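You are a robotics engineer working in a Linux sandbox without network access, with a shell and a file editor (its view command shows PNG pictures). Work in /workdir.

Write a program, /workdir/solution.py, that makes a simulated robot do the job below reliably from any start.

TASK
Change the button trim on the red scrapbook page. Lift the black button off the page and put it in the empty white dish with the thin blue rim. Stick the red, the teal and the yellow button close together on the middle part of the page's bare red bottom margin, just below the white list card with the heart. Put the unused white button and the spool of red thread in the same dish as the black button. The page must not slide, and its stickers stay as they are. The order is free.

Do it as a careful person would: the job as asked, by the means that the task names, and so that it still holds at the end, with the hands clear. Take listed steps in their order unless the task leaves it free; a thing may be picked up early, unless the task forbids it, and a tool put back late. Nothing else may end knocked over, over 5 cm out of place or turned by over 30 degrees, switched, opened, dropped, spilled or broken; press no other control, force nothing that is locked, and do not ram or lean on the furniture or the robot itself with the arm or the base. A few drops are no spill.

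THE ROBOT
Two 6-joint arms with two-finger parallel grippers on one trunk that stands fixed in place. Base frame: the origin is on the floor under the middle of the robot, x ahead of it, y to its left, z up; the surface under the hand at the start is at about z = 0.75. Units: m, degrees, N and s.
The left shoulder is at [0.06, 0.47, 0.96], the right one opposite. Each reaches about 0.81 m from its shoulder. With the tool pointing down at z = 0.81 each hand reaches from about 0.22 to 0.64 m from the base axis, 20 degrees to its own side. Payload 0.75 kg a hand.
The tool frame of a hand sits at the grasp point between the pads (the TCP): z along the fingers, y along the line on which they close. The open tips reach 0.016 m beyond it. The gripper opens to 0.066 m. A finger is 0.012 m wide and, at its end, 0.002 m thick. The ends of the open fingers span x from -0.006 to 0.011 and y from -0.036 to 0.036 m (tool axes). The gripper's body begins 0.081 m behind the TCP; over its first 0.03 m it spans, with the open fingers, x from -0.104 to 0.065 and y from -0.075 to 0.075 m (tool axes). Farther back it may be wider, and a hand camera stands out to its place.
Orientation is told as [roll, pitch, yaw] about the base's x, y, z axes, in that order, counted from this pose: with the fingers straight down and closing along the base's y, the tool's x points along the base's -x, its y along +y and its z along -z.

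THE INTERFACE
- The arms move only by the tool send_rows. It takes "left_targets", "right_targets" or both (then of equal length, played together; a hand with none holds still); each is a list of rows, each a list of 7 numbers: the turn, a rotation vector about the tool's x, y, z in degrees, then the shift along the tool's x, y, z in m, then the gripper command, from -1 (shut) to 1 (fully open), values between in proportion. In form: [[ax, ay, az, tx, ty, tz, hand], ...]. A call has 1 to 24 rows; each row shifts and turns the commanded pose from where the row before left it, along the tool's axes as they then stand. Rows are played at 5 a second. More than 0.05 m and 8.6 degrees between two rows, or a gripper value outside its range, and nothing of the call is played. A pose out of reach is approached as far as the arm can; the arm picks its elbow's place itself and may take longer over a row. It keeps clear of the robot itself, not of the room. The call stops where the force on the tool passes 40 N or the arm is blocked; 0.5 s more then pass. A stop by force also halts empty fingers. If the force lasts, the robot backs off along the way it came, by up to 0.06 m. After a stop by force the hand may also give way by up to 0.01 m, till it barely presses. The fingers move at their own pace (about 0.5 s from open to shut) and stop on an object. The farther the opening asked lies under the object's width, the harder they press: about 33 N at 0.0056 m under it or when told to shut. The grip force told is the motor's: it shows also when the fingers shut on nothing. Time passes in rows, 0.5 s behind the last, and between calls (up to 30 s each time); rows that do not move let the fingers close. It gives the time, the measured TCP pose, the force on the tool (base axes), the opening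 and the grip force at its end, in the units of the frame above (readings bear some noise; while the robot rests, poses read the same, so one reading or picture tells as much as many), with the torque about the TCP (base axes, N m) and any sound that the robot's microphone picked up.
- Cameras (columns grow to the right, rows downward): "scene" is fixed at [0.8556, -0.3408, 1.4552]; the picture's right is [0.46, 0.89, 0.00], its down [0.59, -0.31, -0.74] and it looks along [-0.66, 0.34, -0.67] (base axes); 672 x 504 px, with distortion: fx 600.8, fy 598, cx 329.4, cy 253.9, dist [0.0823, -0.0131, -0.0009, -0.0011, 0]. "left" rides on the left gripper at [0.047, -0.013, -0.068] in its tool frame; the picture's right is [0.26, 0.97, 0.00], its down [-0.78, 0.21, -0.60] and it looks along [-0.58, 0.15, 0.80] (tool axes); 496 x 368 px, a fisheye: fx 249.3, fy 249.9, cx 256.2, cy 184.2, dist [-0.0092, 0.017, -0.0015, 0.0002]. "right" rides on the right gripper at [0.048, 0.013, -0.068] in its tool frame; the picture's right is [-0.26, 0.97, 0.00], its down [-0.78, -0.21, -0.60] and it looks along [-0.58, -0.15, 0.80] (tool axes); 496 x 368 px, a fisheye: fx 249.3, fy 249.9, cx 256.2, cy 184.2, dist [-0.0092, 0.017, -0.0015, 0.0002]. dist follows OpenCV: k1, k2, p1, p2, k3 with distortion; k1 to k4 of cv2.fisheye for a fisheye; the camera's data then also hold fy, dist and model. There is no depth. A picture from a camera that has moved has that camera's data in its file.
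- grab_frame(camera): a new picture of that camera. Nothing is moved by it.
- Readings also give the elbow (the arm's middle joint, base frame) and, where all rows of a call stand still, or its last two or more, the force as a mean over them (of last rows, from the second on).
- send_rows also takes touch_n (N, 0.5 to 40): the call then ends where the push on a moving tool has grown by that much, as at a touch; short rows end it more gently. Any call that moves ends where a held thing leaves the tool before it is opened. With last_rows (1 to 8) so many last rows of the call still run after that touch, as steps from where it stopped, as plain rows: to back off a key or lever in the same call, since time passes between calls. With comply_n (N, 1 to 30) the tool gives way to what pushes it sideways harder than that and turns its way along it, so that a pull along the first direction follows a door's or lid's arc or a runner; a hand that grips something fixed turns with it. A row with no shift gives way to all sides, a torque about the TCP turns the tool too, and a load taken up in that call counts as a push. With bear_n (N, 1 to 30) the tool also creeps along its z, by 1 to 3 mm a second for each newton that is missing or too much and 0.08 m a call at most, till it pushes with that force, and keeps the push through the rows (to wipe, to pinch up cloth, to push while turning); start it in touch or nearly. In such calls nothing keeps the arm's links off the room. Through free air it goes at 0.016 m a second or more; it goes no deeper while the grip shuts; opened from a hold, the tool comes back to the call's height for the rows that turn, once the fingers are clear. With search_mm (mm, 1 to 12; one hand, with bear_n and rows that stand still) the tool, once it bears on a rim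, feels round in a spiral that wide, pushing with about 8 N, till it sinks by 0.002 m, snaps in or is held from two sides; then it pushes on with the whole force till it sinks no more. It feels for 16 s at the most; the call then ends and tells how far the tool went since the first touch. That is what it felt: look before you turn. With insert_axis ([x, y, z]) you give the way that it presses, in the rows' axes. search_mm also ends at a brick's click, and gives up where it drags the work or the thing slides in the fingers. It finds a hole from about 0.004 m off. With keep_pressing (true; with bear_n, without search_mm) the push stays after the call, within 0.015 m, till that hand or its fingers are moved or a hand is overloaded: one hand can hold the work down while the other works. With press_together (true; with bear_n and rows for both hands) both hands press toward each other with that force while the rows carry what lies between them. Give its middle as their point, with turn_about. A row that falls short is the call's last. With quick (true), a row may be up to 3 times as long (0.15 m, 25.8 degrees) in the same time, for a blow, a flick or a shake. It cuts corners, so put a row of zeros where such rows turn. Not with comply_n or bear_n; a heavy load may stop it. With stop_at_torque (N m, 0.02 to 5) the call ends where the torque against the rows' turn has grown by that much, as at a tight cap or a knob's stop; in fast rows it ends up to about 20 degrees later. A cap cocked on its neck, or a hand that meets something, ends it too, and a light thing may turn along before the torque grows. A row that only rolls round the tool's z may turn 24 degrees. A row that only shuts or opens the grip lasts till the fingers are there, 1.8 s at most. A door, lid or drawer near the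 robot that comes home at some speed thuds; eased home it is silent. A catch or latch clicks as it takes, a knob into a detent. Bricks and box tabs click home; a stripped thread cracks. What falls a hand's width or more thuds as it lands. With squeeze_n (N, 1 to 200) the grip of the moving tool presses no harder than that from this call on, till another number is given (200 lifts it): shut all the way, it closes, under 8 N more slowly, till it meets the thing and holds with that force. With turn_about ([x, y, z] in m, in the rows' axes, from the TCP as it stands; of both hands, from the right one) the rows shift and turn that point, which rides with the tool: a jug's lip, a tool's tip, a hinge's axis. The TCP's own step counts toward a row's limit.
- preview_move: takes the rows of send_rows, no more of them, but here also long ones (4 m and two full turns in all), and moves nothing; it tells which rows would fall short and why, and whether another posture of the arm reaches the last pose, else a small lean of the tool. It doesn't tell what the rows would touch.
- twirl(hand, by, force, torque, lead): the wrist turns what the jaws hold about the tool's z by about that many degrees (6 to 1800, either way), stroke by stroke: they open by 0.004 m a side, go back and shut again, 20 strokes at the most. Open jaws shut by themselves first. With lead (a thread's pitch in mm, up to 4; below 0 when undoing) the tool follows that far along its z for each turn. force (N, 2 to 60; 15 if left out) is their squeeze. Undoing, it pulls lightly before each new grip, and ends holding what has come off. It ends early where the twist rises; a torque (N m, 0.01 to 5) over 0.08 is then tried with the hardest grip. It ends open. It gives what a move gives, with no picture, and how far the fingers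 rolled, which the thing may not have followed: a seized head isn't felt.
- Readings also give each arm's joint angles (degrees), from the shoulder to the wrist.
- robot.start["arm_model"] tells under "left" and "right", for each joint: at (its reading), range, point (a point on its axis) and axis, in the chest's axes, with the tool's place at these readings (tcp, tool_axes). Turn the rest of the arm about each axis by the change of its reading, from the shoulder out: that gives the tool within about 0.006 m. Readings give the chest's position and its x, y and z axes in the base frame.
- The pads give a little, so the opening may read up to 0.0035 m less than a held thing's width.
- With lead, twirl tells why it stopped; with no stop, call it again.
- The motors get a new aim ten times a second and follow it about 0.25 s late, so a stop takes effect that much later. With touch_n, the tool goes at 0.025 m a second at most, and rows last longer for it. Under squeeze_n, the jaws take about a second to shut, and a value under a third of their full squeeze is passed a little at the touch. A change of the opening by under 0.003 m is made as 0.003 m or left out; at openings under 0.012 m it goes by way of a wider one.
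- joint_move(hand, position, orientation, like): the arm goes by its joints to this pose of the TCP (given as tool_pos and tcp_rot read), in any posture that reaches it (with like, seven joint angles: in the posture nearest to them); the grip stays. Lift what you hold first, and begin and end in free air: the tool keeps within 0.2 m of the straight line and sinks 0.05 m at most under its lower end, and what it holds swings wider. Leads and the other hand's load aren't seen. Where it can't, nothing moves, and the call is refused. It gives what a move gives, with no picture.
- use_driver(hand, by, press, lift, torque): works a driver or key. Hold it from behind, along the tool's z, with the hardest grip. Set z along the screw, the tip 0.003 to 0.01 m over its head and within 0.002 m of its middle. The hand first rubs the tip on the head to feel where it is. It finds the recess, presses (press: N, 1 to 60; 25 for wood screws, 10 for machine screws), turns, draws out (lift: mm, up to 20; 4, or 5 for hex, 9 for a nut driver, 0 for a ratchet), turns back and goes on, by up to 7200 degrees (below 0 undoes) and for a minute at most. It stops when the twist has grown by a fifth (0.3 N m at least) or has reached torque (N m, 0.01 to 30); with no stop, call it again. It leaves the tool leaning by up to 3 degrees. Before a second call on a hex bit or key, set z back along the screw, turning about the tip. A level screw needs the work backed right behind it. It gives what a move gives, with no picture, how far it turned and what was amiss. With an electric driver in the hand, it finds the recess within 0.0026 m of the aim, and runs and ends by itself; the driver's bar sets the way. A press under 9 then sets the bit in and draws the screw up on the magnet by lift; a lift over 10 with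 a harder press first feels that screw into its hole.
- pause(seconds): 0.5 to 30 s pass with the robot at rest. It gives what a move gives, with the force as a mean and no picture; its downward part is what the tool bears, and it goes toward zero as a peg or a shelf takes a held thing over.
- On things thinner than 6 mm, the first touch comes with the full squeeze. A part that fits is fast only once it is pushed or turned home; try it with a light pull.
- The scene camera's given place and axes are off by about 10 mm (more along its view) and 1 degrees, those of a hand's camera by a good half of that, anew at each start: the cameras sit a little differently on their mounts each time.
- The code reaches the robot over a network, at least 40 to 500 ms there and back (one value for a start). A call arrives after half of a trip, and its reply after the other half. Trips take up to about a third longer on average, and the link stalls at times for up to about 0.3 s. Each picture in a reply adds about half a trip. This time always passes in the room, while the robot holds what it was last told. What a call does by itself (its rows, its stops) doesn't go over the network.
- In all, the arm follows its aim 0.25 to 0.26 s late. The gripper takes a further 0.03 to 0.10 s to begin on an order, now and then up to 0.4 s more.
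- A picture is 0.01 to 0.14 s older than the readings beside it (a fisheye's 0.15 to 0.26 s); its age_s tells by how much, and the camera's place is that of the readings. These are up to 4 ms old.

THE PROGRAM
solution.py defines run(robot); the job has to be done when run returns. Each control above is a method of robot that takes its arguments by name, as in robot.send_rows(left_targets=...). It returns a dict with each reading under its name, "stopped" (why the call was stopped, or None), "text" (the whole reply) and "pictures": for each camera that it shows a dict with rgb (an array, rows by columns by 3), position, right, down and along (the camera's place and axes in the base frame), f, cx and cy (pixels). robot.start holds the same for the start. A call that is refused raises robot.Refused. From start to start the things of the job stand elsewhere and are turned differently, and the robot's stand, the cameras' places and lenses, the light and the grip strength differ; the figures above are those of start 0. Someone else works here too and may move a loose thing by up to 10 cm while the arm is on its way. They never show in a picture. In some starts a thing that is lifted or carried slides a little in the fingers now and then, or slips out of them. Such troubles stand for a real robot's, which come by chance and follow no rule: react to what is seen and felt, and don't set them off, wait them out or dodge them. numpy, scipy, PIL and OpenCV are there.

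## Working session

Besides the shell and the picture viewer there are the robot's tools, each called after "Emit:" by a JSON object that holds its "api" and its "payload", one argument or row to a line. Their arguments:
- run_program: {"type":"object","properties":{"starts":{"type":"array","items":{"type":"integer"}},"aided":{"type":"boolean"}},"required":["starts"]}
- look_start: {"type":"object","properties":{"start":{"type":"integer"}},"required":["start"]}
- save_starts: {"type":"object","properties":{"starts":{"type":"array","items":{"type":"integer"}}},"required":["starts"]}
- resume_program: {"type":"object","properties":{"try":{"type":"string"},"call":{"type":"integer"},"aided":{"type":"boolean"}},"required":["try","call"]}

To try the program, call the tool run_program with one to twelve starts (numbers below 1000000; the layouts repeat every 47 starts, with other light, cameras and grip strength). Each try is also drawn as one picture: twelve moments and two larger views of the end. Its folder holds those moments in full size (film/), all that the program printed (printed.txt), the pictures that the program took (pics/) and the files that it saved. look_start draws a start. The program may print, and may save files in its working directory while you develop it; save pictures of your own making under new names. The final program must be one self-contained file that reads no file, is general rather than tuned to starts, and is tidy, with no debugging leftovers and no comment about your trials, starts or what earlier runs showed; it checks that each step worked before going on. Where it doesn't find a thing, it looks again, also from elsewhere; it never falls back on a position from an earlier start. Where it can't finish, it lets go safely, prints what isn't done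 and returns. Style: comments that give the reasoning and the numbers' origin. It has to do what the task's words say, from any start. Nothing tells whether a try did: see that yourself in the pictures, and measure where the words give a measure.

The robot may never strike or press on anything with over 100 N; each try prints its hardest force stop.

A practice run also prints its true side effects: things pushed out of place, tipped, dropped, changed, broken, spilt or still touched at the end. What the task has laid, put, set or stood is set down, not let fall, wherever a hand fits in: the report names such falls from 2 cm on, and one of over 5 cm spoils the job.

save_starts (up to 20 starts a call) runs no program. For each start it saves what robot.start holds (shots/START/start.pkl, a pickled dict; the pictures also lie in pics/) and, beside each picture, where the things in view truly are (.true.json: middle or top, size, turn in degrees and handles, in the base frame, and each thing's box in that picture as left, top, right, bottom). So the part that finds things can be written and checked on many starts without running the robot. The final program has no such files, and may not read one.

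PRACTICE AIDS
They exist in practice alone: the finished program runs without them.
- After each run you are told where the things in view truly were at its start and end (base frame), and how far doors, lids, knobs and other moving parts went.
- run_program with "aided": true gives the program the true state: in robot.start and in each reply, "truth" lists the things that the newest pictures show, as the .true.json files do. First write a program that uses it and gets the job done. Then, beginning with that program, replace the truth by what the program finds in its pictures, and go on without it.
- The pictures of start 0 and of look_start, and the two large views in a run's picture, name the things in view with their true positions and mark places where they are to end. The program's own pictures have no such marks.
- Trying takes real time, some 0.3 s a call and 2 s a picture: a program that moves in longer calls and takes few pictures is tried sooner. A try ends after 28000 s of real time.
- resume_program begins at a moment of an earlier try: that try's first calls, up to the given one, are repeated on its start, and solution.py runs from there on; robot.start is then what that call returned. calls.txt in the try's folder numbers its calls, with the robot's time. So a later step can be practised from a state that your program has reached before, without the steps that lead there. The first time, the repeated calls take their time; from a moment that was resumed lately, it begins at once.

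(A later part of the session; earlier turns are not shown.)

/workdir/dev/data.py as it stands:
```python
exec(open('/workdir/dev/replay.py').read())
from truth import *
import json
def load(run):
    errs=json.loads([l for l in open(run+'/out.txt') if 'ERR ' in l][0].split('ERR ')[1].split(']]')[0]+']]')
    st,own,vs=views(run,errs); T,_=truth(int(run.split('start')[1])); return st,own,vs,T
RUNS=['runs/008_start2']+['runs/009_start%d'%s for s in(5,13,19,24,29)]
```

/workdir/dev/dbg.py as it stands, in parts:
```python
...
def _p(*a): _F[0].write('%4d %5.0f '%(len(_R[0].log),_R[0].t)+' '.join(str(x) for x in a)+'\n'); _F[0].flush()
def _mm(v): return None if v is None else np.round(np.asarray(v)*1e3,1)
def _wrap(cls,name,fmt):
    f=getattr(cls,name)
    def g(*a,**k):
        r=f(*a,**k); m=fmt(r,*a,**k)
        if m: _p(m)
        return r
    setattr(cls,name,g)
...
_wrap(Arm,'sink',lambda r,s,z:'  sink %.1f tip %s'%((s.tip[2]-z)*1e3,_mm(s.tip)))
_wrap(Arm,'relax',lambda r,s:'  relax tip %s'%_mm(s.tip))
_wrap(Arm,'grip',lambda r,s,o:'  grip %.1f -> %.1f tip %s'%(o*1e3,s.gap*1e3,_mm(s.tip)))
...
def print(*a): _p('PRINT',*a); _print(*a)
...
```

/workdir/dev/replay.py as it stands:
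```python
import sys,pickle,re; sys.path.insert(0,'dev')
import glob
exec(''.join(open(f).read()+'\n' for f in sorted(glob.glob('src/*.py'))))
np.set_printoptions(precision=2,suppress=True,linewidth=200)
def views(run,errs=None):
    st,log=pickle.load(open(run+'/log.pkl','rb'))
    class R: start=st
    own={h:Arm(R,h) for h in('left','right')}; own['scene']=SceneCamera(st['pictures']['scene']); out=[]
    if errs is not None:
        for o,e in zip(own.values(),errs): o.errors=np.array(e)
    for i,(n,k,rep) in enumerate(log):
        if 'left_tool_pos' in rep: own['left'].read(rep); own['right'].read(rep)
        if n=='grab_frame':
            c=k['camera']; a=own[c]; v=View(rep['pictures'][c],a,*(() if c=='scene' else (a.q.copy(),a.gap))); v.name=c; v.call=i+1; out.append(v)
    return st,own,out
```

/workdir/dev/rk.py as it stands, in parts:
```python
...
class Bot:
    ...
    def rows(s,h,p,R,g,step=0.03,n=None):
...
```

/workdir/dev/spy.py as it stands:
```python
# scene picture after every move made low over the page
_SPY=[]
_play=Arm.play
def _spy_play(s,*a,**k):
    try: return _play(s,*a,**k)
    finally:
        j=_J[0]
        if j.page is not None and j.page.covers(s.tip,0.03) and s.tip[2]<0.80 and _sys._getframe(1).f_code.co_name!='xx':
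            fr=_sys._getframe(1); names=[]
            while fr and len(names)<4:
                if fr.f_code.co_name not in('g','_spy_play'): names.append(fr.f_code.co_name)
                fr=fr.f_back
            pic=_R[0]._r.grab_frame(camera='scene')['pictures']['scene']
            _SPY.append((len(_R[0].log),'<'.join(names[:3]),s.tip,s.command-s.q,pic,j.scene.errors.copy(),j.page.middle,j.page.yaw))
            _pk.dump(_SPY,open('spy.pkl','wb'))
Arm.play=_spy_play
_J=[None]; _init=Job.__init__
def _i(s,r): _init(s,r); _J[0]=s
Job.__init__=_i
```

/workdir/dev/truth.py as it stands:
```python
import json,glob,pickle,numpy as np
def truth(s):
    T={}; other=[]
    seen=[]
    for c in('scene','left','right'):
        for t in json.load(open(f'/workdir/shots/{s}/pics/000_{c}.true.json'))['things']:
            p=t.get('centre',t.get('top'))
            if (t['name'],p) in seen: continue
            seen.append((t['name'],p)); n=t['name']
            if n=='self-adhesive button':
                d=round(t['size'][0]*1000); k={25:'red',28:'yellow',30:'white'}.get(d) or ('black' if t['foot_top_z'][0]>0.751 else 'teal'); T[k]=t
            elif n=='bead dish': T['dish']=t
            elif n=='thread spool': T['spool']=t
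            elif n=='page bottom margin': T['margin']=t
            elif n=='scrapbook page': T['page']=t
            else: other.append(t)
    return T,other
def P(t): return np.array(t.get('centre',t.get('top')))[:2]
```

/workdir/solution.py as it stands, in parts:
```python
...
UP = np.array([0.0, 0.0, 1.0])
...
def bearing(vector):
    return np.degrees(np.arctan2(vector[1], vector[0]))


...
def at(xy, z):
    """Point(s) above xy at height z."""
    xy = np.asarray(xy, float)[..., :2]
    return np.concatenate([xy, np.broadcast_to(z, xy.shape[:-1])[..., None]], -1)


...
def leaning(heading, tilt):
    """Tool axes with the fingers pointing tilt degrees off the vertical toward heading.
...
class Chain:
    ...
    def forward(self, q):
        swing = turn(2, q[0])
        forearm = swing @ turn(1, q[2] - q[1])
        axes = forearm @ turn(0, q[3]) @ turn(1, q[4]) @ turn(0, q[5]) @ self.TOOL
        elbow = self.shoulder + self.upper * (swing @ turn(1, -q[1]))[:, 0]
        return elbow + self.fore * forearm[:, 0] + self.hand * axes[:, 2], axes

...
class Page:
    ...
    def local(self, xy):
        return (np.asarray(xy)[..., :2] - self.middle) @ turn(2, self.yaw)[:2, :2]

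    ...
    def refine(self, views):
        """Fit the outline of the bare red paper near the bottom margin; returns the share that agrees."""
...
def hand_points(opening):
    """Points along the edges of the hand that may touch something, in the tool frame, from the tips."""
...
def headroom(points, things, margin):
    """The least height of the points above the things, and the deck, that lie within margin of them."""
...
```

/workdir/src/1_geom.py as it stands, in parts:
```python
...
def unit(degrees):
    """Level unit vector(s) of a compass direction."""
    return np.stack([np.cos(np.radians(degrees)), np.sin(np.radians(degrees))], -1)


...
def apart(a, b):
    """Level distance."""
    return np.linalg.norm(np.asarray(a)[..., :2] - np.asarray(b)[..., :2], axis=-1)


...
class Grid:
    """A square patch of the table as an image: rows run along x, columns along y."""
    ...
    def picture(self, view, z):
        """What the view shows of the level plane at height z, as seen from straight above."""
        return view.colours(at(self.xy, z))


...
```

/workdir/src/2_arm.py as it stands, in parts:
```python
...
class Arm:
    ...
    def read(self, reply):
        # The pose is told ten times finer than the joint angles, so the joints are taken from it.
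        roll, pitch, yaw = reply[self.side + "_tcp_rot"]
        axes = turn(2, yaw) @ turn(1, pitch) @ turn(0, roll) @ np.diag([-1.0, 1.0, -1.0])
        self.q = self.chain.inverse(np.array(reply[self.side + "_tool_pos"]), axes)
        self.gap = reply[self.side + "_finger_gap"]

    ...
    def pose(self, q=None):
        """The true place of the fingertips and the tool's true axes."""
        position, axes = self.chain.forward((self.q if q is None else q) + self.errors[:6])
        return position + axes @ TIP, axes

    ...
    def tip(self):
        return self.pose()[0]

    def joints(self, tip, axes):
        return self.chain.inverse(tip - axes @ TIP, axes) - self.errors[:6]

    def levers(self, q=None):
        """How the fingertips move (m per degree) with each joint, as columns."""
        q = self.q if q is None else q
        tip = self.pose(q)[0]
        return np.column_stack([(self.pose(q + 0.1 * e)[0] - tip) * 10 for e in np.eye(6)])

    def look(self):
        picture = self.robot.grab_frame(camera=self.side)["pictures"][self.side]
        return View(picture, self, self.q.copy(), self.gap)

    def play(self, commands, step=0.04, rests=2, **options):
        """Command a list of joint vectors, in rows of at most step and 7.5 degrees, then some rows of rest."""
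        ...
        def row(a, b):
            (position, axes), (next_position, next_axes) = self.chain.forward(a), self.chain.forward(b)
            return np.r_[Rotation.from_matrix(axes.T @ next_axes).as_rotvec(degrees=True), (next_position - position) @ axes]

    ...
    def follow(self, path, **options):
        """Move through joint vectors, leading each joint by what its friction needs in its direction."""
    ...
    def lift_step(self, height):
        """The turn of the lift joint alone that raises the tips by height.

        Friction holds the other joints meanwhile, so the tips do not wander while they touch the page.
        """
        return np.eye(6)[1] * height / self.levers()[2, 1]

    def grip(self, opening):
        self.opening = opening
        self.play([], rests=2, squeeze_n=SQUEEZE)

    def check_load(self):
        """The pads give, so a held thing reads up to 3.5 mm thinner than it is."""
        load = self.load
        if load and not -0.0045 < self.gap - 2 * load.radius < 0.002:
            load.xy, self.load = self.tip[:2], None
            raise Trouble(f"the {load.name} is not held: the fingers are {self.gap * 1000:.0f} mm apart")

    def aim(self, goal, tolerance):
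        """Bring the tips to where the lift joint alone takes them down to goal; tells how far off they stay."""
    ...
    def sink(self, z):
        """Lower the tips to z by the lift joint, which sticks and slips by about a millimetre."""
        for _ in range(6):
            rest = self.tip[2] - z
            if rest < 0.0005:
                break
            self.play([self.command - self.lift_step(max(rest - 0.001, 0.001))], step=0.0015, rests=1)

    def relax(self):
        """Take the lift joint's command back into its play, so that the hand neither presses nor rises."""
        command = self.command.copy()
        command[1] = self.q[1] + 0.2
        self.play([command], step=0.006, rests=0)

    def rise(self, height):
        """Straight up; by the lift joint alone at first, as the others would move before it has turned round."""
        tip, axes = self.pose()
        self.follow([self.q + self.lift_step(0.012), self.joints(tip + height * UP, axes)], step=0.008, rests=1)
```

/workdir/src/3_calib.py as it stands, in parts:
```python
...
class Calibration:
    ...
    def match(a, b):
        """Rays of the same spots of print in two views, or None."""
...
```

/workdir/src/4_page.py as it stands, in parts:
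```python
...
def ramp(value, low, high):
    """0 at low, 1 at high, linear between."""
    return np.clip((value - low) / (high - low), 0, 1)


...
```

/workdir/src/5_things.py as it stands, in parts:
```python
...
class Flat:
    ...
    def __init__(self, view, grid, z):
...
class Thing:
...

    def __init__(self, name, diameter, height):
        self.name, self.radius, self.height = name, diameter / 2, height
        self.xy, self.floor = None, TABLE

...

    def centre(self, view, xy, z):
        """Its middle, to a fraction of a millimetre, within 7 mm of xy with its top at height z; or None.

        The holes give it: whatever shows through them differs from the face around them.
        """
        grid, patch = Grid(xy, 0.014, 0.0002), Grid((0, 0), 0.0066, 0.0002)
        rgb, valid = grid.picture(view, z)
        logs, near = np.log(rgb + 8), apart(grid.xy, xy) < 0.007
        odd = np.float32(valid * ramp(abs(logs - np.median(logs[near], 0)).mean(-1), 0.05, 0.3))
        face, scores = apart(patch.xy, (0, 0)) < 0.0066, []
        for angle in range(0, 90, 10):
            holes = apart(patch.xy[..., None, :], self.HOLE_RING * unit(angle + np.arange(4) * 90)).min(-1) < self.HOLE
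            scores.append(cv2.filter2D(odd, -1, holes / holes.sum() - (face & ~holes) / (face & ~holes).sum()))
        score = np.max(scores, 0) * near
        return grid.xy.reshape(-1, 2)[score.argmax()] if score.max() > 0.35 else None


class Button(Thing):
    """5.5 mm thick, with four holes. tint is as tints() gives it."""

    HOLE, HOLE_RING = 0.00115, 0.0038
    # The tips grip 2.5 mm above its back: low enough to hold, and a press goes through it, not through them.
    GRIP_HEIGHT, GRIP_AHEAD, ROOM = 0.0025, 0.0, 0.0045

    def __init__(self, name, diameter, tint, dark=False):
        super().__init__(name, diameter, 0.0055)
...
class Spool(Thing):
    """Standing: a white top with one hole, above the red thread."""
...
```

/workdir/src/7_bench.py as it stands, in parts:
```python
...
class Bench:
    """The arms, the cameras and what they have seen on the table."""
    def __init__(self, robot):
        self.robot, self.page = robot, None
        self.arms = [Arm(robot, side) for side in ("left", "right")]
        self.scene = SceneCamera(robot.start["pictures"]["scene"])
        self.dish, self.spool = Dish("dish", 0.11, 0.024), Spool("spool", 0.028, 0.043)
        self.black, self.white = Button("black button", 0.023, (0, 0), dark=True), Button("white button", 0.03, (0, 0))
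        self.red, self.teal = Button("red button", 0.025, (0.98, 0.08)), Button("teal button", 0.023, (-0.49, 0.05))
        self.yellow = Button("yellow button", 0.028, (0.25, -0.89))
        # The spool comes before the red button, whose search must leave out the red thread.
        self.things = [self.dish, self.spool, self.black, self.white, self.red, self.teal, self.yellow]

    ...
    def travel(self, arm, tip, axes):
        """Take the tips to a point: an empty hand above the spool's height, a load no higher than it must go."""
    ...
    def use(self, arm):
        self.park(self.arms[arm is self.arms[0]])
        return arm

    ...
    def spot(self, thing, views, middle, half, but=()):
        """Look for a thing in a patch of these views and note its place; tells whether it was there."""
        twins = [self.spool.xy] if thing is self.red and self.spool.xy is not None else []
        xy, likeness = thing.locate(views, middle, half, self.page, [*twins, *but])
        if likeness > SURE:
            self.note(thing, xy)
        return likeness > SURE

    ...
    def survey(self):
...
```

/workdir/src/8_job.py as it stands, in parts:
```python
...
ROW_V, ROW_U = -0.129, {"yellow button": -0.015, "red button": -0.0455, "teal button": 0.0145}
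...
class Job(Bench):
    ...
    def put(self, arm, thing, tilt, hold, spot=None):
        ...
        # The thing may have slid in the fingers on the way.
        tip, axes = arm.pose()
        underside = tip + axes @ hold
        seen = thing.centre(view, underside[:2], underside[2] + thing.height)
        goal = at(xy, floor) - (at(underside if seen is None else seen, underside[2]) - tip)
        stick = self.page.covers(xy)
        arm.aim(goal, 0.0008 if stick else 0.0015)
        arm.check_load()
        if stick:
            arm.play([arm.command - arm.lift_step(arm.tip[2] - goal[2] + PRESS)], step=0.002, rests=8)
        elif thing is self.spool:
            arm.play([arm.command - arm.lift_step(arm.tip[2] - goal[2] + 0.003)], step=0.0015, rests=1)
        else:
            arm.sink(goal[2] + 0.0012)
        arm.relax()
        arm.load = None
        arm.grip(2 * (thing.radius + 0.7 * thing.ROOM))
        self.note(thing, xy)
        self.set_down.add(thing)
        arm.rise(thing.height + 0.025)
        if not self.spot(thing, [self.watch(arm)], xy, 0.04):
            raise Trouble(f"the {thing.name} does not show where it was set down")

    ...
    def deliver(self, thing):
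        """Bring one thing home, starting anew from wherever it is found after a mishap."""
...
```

```bash
cd /workdir && python3 - <<'E'
p='/workdir/src/2_arm.py'; s=open(p).read()
old=s[s.index("    def relax(self):"):s.index("    def rise(self")]
new='''    def press(self, z, depth, rests):
        """Command the tips depth below z, rest there, and take the command back into the lift joint's play,
        so that the hand neither drops nor rises when it lets go."""
        sag = self.command[1] - self.q[1]
        self.play([self.command - self.lift_step(self.tip[2] - z + depth)], step=0.002, rests=rests)
        self.play([self.command + np.eye(6)[1] * (self.q[1] - self.command[1] + sag + self.PLAY[1] / 2)], step=0.006, rests=0)

'''
s=s.replace(old,new); open(p,'w').write(s)
p='/workdir/src/8_job.py'; s=open(p).read()
old=s[s.index("        if stick:\n"):s.index("        arm.load = None\n        arm.grip(2")]
new='''        if stick:
            arm.press(goal[2], PRESS, rests=8)
        elif thing is self.spool:
            arm.press(goal[2], 0.003, rests=1)
        else:
            arm.sink(goal[2] + 0.0012)
'''
s=s.replace(old,new); open(p,'w').write(s)
p='/workdir/src/2_arm.py'; s=open(p).read()
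s=s.replace("self.gap - 2 * load.radius","self.gap - load.waist"); open(p,'w').write(s)
p='/workdir/src/5_things.py'; s=open(p).read()
s=s.replace('''    def __init__(self, name, diameter, height):
        self.name, self.radius, self.height = name, diameter / 2, height
''','''    def __init__(self, name, diameter, height, waist=None):
        self.name, self.radius, self.height, self.waist = name, diameter / 2, height, waist or diameter
'''); open(p,'w').write(s)
p='/workdir/src/7_bench.py'; s=open(p).read()
s=s.replace('Spool("spool", 0.028, 0.043)','Spool("spool", 0.028, 0.043, waist=0.024)'); open(p,'w').write(s)
p='/workdir/dev/dbg.py'; s=open(p).read()
s=s.replace("_wrap(Arm,'relax',lambda r,s:'  relax tip %s'%_mm(s.tip))","_wrap(Arm,'press',lambda r,s,z,*a,**k:'  press dz %.1f tip %s'%((s.tip[2]-z)*1e3,_mm(s.tip)))"); open(p,'w').write(s)
E
cat > dev/exp4.py <<'E'
def shove(j,a,t,heading,tilt,side):
    R=leaning(heading,tilt); a.opening=0.012; across=R[:2,1]*side
    for i in range(4):
        j.travel(a,at(t.xy,t.top+0.03),R); a.opening=0.04; a.play([],rests=2); j.spot(t,[a.look()],t.xy,0.03); a.opening=0.012
        g=at(t.xy+across*(t.radius+0.012),t.floor+0.0038)
        a.follow([a.joints(g+0.012*UP,R)],step=0.006); a.aim(g,0.001); a.sink(g[2])
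        if 0.0026<a.tip[2]-t.floor<0.0048: break
        a.rise(0.03)
    _p('SHOVE',t.name,'from',_mm(a.tip),'button',_mm(t.xy))
    for i in range(3):
        lv=a.levers()[:2,0]; a.follow([a.q+np.eye(6)[0]*(-across@lv/(lv@lv))*0.003],step=0.0005); _p('   ',_mm(a.tip))
    a.rise(0.03); a.opening=0.04; j.travel(a,at(t.xy,t.top+0.03),R); v=a.look(); j.page.refine([v]); j.spot(t,[v],t.xy,0.03); _p('SHOVED',t.name,_mm(t.xy),_mm(j.page.local(t.xy)))
def probe(j):
    a=j.arms[0]
    for x in(0.19,0.205,0.22,0.24):
        for heading in(-170,-140,-115,-100,-85):
            R=leaning(heading,32); tips=[np.array([x,0.17,z]) for z in(0.95,0.86,0.82,0.80,0.78,0.765,0.752,0.74)]
            q=[a.command]+list(np.linspace(a.command,a.joints(tips[0],R),6))[1:]+[a.joints(t,R) for t in tips[1:]]; rows=[]
            for u,w in zip(q,q[1:]):
                (p,M),(p2,M2)=a.chain.forward(u),a.chain.forward(w); rows.append([*Rotation.from_matrix(M.T@M2).as_rotvec(degrees=True),*((p2-p)@M),0.0])
            r=j.robot.preview_move(left_targets=rows); pl=tips[-2]+hand_points(0.033)@R.T
            _p('PROBE',x,heading,'model',[round(headroom(pl,[],m)*1e3) for m in(0.003,0.008,0.015,0.025)],r['text'][:420].replace('\n',' '))
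def run(robot):
    global PRESS
    j=Job(robot); j.survey(); a=j.arms[0]; j.use(a); probe(j)
    radial=bearing(j.black.xy-a.chain.shoulder[:2])
    shove(j,a,j.black,radial+20,35,-1)
    ROW_U.update({"yellow button":-0.015,"red button":-0.075,"teal button":0.045})
    for t,press in((j.yellow,0.02),(j.teal,0.002)):
        PRESS=press; j.deliver(t); shove(j,a,t,bearing(t.xy-a.chain.shoulder[:2]),32,-1)
E
cat src/*.py dev/exp4.py dev/dbg.py dev/spy.py > solution.py
```

```text
(no output)
```

Emit:
{"api": "run_program", "payload": {
  "starts": [1]
}}

```text
start 1: the program ran to its end; ended at 293 s after 194 calls; force stops 0; side effects: none; picture: runs/012_start1/film.png
truly, at the start (base frame, m): self-adhesive button middle [0.571, 0.075, 0.754], turned -70.0 degrees; bead dish middle [0.291, 0.061, 0.762], turned -79.0 degrees; self-adhesive button middle [0.368, 0.252, 0.753], turned 24.0 degrees; page bottom margin top [0.518, 0.055, 0.75], turned -95.0 degrees; self-adhesive button middle [0.384, 0.152, 0.753], turned 163.0 degrees; self-adhesive button middle [0.389, 0.013, 0.753], turned 47.0 degrees; self-adhesive button middle [0.389, -0.234, 0.753], turned -109.0 degrees; thread spool middle [0.328, -0.124, 0.771], turned -131.0 degrees; short piece of twine middle [0.591, 0.087, 0.753]; film strip paper middle [0.543, 0.34, 0.75], its own corners [[0.516, 0.348, 0.75], [0.527, 0.316, 0.75], [0.57, 0.331, 0.75], [0.56, 0.364, 0.75]], 100% lying open; heart sticker middle [0.603, 0.05, 0.752], turned -90.0 degrees; paper camera middle [0.543, 0.362, 0.752], its own corners [[0.525, 0.384, 0.752], [0.514, 0.358, 0.752], [0.561, 0.34, 0.752], [0.572, 0.365, 0.753]], 100% lying open; black paper offcut middle [0.516, 0.386,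 0.75], its own corners [[0.475, 0.393, 0.75], [0.508, 0.351, 0.75], [0.554, 0.375, 0.75], [0.526, 0.427, 0.75]], 100% lying open; paper pennant middle [0.546, 0.367, 0.752], its own corners [[0.533, 0.367, 0.752], [0.533, 0.365, 0.752], [0.563, 0.355, 0.753], [0.554, 0.381, 0.752]], 100% lying open; paper label middle [0.519, 0.408, 0.752], its own corners [[0.519, 0.422, 0.752], [0.514, 0.395, 0.752], [0.519, 0.393, 0.752], [0.524, 0.421, 0.752]], 100% lying open; paper word strip middle [0.51, 0.414, 0.751], its own corners [[0.508, 0.428, 0.751], [0.507, 0.4, 0.751], [0.512, 0.399, 0.751], [0.513, 0.428, 0.751]], 100% lying open
truly, at the end (base frame, m): self-adhesive button middle [0.56, 0.062, 0.754], turned -70.0 degrees; bead dish middle [0.291, 0.061, 0.762], turned -79.0 degrees; self-adhesive button middle [0.368, 0.252, 0.753], turned 24.0 degrees; page bottom margin top [0.509, 0.044, 0.75], turned -93.0 degrees; self-adhesive button middle [0.507, -0.011, 0.753], turned -165.0 degrees; self-adhesive button middle [0.51, 0.046, 0.753], turned 67.0 degrees; self-adhesive button middle [0.389, -0.234, 0.753], turned -109.0 degrees; thread spool middle [0.328, -0.124, 0.771], turned -131.0 degrees; heart sticker middle [0.594, 0.043, 0.752], turned -88.0 degrees; long piece of twine middle [0.623, -0.036, 0.755]; short piece of twine middle [0.589, 0.085, 0.753]; scrapbook page middle [0.638, 0.025, 0.752], turned -93.0 degrees; ticket booth sticker middle [0.63, -0.086, 0.756], turned -88.0 degrees; star sticker middle [0.742, 0.1, 0.753], turned -88.0 degrees; brown tape roll middle [0.637, 0.286, 0.753], turned -90.0 degrees; film strip paper middle [0.543, 0.34, 0.75], its own corners [[0.516, 0.348, 0.75], [0.527, 0.316, 0.75], [0.57, 0.331, 0.75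], [0.56, 0.364, 0.75]], 100% lying open
```

```bash
cd /workdir; grep -v "locate\|PROBE" runs/012_start1/out.txt | cut -c1-150; python3 dev/slide.py runs/012_start1 | cut -c1-170
```

```text
  28    54 ERR [[0.091, -0.137, 0.037, 1.66, 1.496, -2.669, 1.233, 3.363, 10.953, 0.36, 0.259, -0.391], [1.031, -0.293, -0.277, -1.097, -1.306, 2.166,
  28    54   page 0.89 [645.8  38.2] 265.8
  57   105   aim miss 0.8 h 8.1 q [-39.  29.  63.  27.  24. 139.]
  60   110   sink 0.4 tip [577.3 102.7 755.8]
  60   110 SHOVE black button from [577.3 102.7 755.8] button [569.  81.]
  61   113     [575.6 100.8 755. ]
  62   116     [572.5  97.5 754. ]
  63   118     [571.   96.  753.4]
  66   123   page 0.88 [645.9  38.9] 266.2
  66   123 SHOVED black button [567.5  77.5] [-33.3 -80.8]
  66   123 PLAN yellow button left tilt 32 relay None
  73   144   centre yellow button d[1.6 0.8]
  77   149   aim miss 0.3 h 9.5 q [-46.  36.  76. -44.  32. -97.]
  80   153   sink 0.2 tip [388.1  16.4 752.7]
  81   153   centre yellow button d[-0.2  0.2]
  82   154   grip 0.0 -> 27.1 tip [388.   16.5 752.1]
  83   157 TOOK yellow button hold [-1.5  0.   1.5]
  85   160   page 0.76 [645.2  37.1] 265.4
  87   162   centre yellow button d[0.2 0. ]
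  88   164   aim miss 0.2 h 10.8 q [ -35.   28.   60.  -37.   37. -110.]
  91   173   press dz -1.0 tip [517.6  61.2 751.4]
  92   175   grip 34.3 -> 34.0 tip [517.1  60.8 751.1]
  94   177 PUT yellow button at [513.9  60.5] uv [ -12.7 -132.8] dish [224.9  -4.5]
  99   187   aim miss 0.2 h 10.9 q [ -39.   33.   69.   -5.   19. -172.]
 101   191   sink 0.3 tip [533.5  79.9 754.4]
 101   191 SHOVE yellow button from [533.5  79.9 754.4] button [513.9  60.5]
 102   194     [531.4  78.2 753.5]
 103   197     [530.4  76.8 752.9]
 104   200     [528.   75.3 752.4]
 107   205   page 0.77 [639.8  35.3] 267.2
 107   205 SHOVED yellow button [509.9  56.5] [ -14.7 -130.9]
 107   205 PLAN teal button left tilt 32 relay None
 111   212   centre teal button d[0.4 1. ]
 113   216   aim miss 0.3 h 15.5 q [-32.  49. 100. -55.  32. -68.]
 116   221   sink -0.3 tip [380.6 155.3 752.2]
 117   221   centre teal button d[0. 0.]
 118   223   grip 0.0 -> 21.9 tip [379.8 156.2 751. ]
 119   226 TOOK teal button hold [-0.5  0.   0.8]
 121   229   page 0.73 [639.8  36.1] 267.2
 123   232   centre teal button d[0.  0.4]
 125   234   aim miss 0.1 h 10.8 q [ -43.   24.   51.  -24.   32. -138.]
 127   240   press dz 0.8 tip [507.8  -1.4 752.1]
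 128   241   grip 29.3 -> 29.0 tip [509.2  -2.1 752.8]
 130   244 PUT teal button at [507.2  -2. ] uv [  44.6 -130.5] dish [219.2 -64. ]
 140   274   aim miss 0.3 h 16.4 q [ -43.   26.   55.   -9.   26. -175.]
 141   277   sink 0.2 tip [524.5  14.8 754.3]
 141   277 SHOVE teal button from [524.5  14.8 754.3] button [507.7  -1.5]
 142   280     [523.3  12.9 753.8]
 143   283     [521.4  10.9 753.9]
 144   285     [519.7   9.3 753.3]
 148   292   page 0.74 [636.9  34.4] 268.4
 148   292 SHOVED teal button [504.2  -7. ] [  45.1 -131.4]
 148   292 END cpu 27
  92 grip<put<deliver       tip d[-0.4 -0.4 -0.3] z751.1 lag [0.06 0.7  0.75] page d[-2.19 -0.41  0.41] n400 total [-2.14 -0.59  0.44]
  93 follow<rise<put        tip d[-1.8  1.4 25.9] z777.0 lag [0.06 2.21 0.71] page d[-0.14  0.07  0.01] n400 total [-2.28 -0.52  0.46]
 103 follow<shove<run       tip d[-1.  -1.4 -0.5] z752.9 lag [-0.24 -0.45  0.4 ] page d[-0.86 -1.12  0.16] n400 total [-3.13 -1.64  0.62]
 104 follow<shove<run       tip d[-2.4 -1.5 -0.5] z752.4 lag [-0.32 -0.44  0.43] page d[-1.86 -2.07  0.33] n400 total [-5.   -3.71  0.95]
 105 follow<rise<shove      tip d[-1.9 -1.4 30.6] z783.0 lag [-0.04  1.99  0.43] page d[-0.93 -1.94  0.33] n400 total [-5.92 -5.65  1.27]
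 126 press<put<deliver      tip d[ -2.5   2.3 -10.1] z752.0 lag [ 0.11 -0.85  0.25] page d[ 0.13 -0.13  0.01] n400 total [-5.8  -5.79  1.29]
 127 press<put<deliver      tip d[-0.9  1.3  0.1] z752.1 lag [0.1  0.6  0.42] page d[-0.18  0.34 -0.02] n400 total [-5.98 -5.45  1.26]
 143 follow<shove<run       tip d[-1.9 -2.   0.1] z753.9 lag [ 0.36 -3.19 -1.61] page d[-1.5  -2.2   0.57] n400 total [-7.4  -7.66  1.83]
 144 follow<shove<run       tip d[-1.7 -1.6 -0.6] z753.3 lag [ 0.33 -3.13 -1.6 ] page d[-1.47 -2.15  0.57] n400 total [-8.87 -9.81  2.4 ]
 147 follow<travel<shove    tip d[ -7.  -14.1  35.5] z788.8 lag [-0.36 -2.84 -1.19] page d[-0.11 -0.16  0.04] n400 total [-8.98 -9.97  2.44]
total [-8.98 -9.97  2.44]
```

```bash
cd /workdir && grep PROBE runs/012_start1/out.txt | cut -c11-400
```

```text
 PROBE 0.19 -170 model [752, 752, -76, -78] every row is in reach
 PROBE 0.19 -140 model [-73, -76, -78, -78] left hand would fall short: row 7, 8, 9, 10, 11, 12 (row 7: the arm would meet the robot's body; short by 0.013 m and 0.0 degrees; no clear posture reaches the last pose from here; it does with the tool turned by [1.0, 27.0, -12.0] degrees about the base axes)
 PROBE 0.19 -115 model [-75, -78, -78, -78] left hand would fall short: row 7, 8, 9, 10, 11, 12 (row 7: the arm would meet the robot's body; short by 0.013 m and 0.0 degrees; no clear posture reaches the last pose from here)
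 PROBE 0.19 -100 model [-76, -78, -78, -78] left hand would fall short: row 7, 8, 9, 10, 11, 12 (row 7: the arm would meet the robot's body; short by 0.013 m and 0.0 degrees; no clear posture reaches the last pose from here)
 PROBE 0.19 -85 model [-75, -78, -78, -78] left hand would fall short: row 7, 8, 9, 10, 11, 12 (row 7: the arm would meet the robot's body; short by 0.013 m and 0.0 degrees; no clear posture reaches the last pose from here)
 PROBE 0.205 -170 model [752, 752, 752, -73] every row is in reach
 PROBE 0.205 -140 model [23, 23, -16, -78] every row is in reach
 PROBE 0.205 -115 model [-26, -45, -73, -78] left hand would fall short: row 8, 9, 10, 11, 12 (row 8: the arm would meet the robot's body; short by 0.023 m and 0.0 degrees; no clear posture reaches the last pose from here; it does with the tool turned by [-5.0, 13.0, -6.0] degrees about the base axes)
 PROBE 0.205 -100 model [-35, -54, -63, -78] left hand would fall short: row 7, 8, 9, 10, 11, 12 (row 7: the arm would meet the robot's body; short by 0.005 m and 0.0 degrees; no clear posture reaches the last pose from here; it does with the tool turned by [5.0, 25.0, -16.0] degrees about the base axes)
 PROBE 0.205 -85 model [-37, -45, -63, -78] left hand would fall short: row 7, 8, 9, 10, 11, 12 (row 7: the arm would meet the robot's body; short by 0.008 m and 0.0 degrees; no clear posture reaches the last pose from here)
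 PROBE 0.22 -170 model [752, 752, 752, 752] every row is in reach
 PROBE 0.22 -140 model [752, 752, 752, 23] every row is in reach
 PROBE 0.22 -115 model [23, 23, -16, -54] left hand would fall short: row 12 (row 12: the arm would meet the robot's body; short by 0.013 m and 0.0 degrees; no clear posture reaches the last pose from here; it does with the tool turned by [-14.0, 6.0, -1.0] degrees about the base axes)
 PROBE 0.22 -100 model [-14, -14, -26, -54] left hand would fall short: row 9, 10, 11, 12 (row 9: the arm would meet the robot's body; short by 0.011 m and 0.0 degrees; no clear posture reaches the last pose from here; it does with the tool turned by [3.0, 12.0, -8.0] degrees about the base axes)
 PROBE 0.22 -85 model [-14, -16, -37, -54] left hand would fall short: row 8, 9, 10, 11, 12 (row 8: the arm would meet the robot's body; short by 0.012 m and 0.0 degrees; no clear posture reaches the last pose from here; it does with the tool turned by [-1.0, 25.0, -16.0] degrees about the base axes)
 PROBE 0.24 -170 model [752, 752, 752, 752] every row is in reach
 PROBE 0.24 -140 model [752, 752, 752, 752] every row is in reach
 PROBE 0.24 -115 model [752, 752, 23, 23] every row is in reach
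 PROBE 0.24 -100 model [23, 23, -14, -14] every row is in reach
 PROBE 0.24 -85 model [-14, -14, -14, -16] left hand would fall short: row 11, 12 (row 11: the arm would meet the robot's body; short by 0.015 m and 0.0 degrees; no clear posture reaches the last pose from here; it does with the tool turned by [-11.0, 8.0, -6.0] degrees about the base axes)
```

```bash
cd /workdir && python3 - <<'E'
exec(open('dev/data.py').read())
ims=[]
for run,calls in(('runs/011_start13',(139,141,160,162,98,100,72,74)),('runs/011_start1',(122,124,99,101,146,148,46,48))):
    st,own,vs,T=load(run); row=[]
    for v in [v for c in calls for v in vs if v.call==c]:
        tip,ax=v.owner.pose(v.q); g=Grid(tip,0.022,0.0002); im,ok=g.picture(v,tip[2]+0.003); row.append(np.clip(im*1.5,0,255).astype(np.uint8))
    ims.append(np.hstack(row))
w=max(i.shape[1] for i in ims); cv2.imwrite('pics/m1.png',np.vstack([np.pad(i,((0,0),(0,w-i.shape[1]),(0,0))) for i in ims])[...,::-1])
E
```

```text
(no output)
```

View /workdir/pics/m1.png

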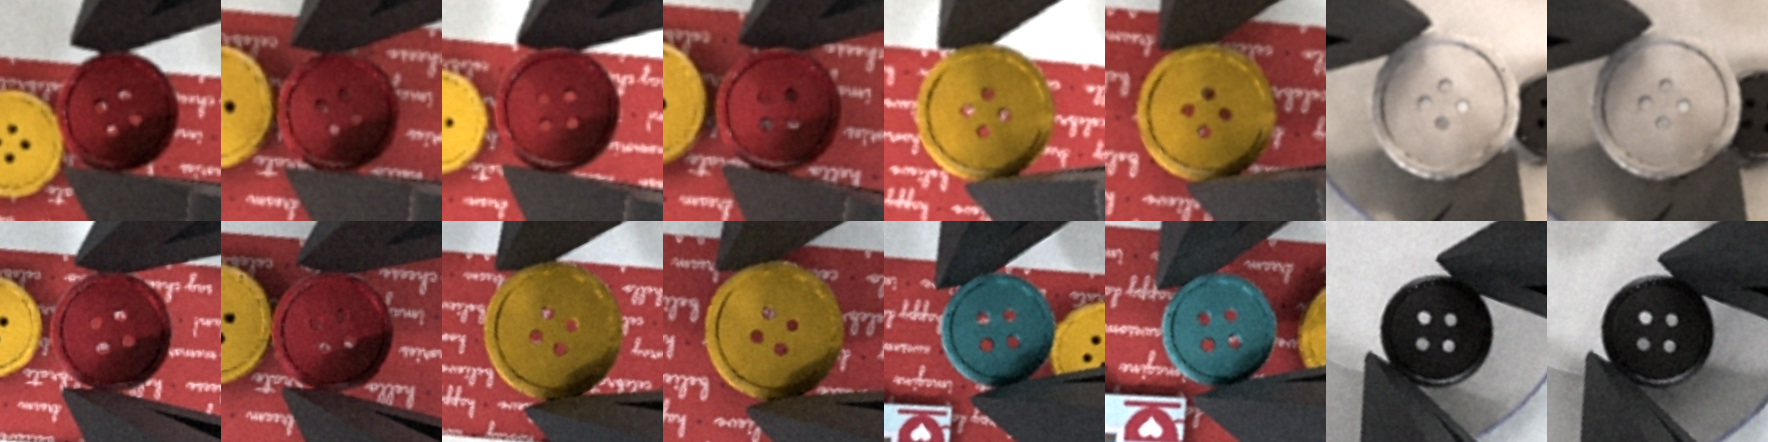

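```bash
cd /workdir && python3 - <<'E'
p='/workdir/src/5_things.py'; s=open(p).read()
old=s[s.index("    def centre(self, view, xy, z):"):s.index("class Button")]
new='''    def centre(self, view, xy, z):
        """Its middle, to a fraction of a millimetre, within 7 mm of xy with its top at height z; or None.

        The holes give it: whatever shows through them differs from the plain face around them.
        """
        plain = self.radius - 0.003
        grid, patch = Grid(xy, plain + 0.007, 0.0002), Grid((0, 0), plain, 0.0002)
        rgb, valid = grid.picture(view, z)
        smooth = cv2.medianBlur(rgb.astype(np.uint8), 2 * round(2.5 * self.HOLE / grid.step) + 1)
        odd = np.float32(valid * ramp(abs(np.log((rgb + 8) / (smooth + 8.0))).mean(-1), 0.04, 0.2))
        scores = []
        for angle in range(0, 90, 10):
            distance = apart(patch.xy[..., None, :], self.HOLE_RING * unit(angle + np.arange(4) * 90)).min(-1)
            holes, face = distance < self.HOLE, (distance > self.HOLE) & (apart(patch.xy, (0, 0)) < plain)
            scores.append(cv2.filter2D(odd, -1, holes / holes.sum() - 2 * face / face.sum()))
        score = np.max(scores, 0) * (apart(grid.xy, xy) < 0.007)
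        self.last = score.max()
        return grid.xy.reshape(-1, 2)[score.argmax()] if score.max() > 0.15 else None


'''
s=s.replace(old,new); open(p,'w').write(s)
E
cat > dev/tcentre.py <<'E'
exec(open('dev/data.py').read())
import re
for run in sys.argv[1:]:
    st,own,vs,T=load(run)
    class R: start=st
    B=Bench(R); row=''
    for l in open(run+'/out.txt'):
        m=re.match(r'\s*(\d+)\s+\d+\s+centre (.*) d(.*)',l)
        if not m: continue
        v=[v for v in vs if v.call==int(m[1])][0]; t=[t for t in B.things if t.name==m[2]][0]; tip,ax=v.owner.pose(v.q)
        held=v.gap<t.waist+0.001; z=tip[2]+t.height-t.GRIP_HEIGHT if held else 0.75+t.height+(0.0016 if t is B.black else 0)
        c=t.centre(v,tip[:2],z); sc=t.last; t.centre(v,tip[:2]+0.03*unit(bearing(ax[:,2])),z)
        row+=' %s%s %s %.2f/%.2f'%(t.name[0],'H' if held else '',None if c is None else ((c-tip[:2])*1e3).round(1),sc,t.last)
    print(run,row)
E
python3 dev/tcentre.py runs/011_start1 runs/011_start13 runs/010_start0
```

```text
runs/011_start1  b [0.5 0.1] 0.62/0.33 b [ 0.7 -0.7] 0.61/0.32 bH [0.1 0.3] 0.52/0.00 w [1.2 0.4] 0.88/0.00 w [0.8 0. ] 0.87/0.00 wH [-0.8  0. ] 0.40/0.06 y [0.2 1.6] 0.84/0.00 y [-0.8  0.6] 0.80/0.00 yH [0.  0.2] 0.82/0.08 r [0.7 1.5] 0.78/0.00 r [-1.9  0.1] 0.72/0.00 rH [0.1 0.7] 0.38/0.73 t [ 0.3 -0.3] 0.84/0.00 t [1.5 1.1] 0.69/0.00 tH [-0.1  0.9] 0.78/0.10 s [ 1.8 -4.6] 0.42/0.00 s [ 1.4 -3.6] 0.50/0.00 s [ 1.6 -3.2] 0.37/0.00 s [ 0.8 -3.6] 0.45/0.00 s [-0.2 -4.2] 0.53/0.00 s [ 1.4 -3.2] 0.47/0.00 s [ 1.  -5.2] 0.55/0.00 s [ 2.2 -4.2] 0.49/0.00 s [ 1.4 -3.6] 0.31/0.00 s [ 0.2 -5.8] 0.55/0.00 s [ 2. -5.] 0.50/0.00 s [ 0.  -4.4] 0.48/0.00 s [ 0.6 -4.8] 0.53/0.00 s [ 1.2 -4. ] 0.48/0.00
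runs/011_start13  b [-0.7  2.7] 0.70/0.31 b [-1.3  0.7] 0.62/0.32 bH [1.3 1.1] 0.65/0.00 w [0.8 0.8] 0.86/0.00 w [1.2 1. ] 0.88/0.00 wH [-1.6  1.2] 0.39/0.08 y [1.  2.4] 0.81/0.00 y [ 0.8 -0.8] 0.80/0.00 yH [ 0.4 -1.8] 0.85/0.16 r [-0.3 -0.5] 0.80/0.00 r [-0.3  1.3] 0.72/0.01 r [-0.1  2.1] 0.78/0.01 r [0.7 0.9] 0.66/0.01 rH [0.3 1.7] 0.49/0.76 r [2.3 1.3] 0.81/0.85 r [-0.9  1.3] 0.79/0.84 rH [0.1 1.1] 0.51/0.82 t [-0.1  2.7] 0.85/0.00 t [-1.7 -0.1] 0.74/0.00 tH [0.1 0.9] 0.81/0.09 s None 0.14/0.11 s None -0.00/-0.00 s [ 4.6 -2.8] 0.22/0.10 s None 0.08/-0.00 s [ 3.4 -4.8] 0.21/0.16 s None 0.03/-0.00 s [ 3.6 -5. ] 0.24/0.09 s None 0.09/-0.00 s None 0.14/0.24 s None 0.13/-0.00 s [ 4.8 -5. ] 0.25/0.19 s None 0.08/0.00 s [ 4.4 -3. ] 0.17/0.19 s None 0.12/0.03
runs/010_start0  b [-1.3  1.3] 0.83/0.29 b [-0.5  0.7] 0.80/0.29 bH [0.9 0.9] 0.74/0.00 w [-2.2 -1.6] 0.90/0.00 w [ 0.  -0.8] 0.90/-0.00 wH [ 0.2 -0.8] 0.47/-0.00
```

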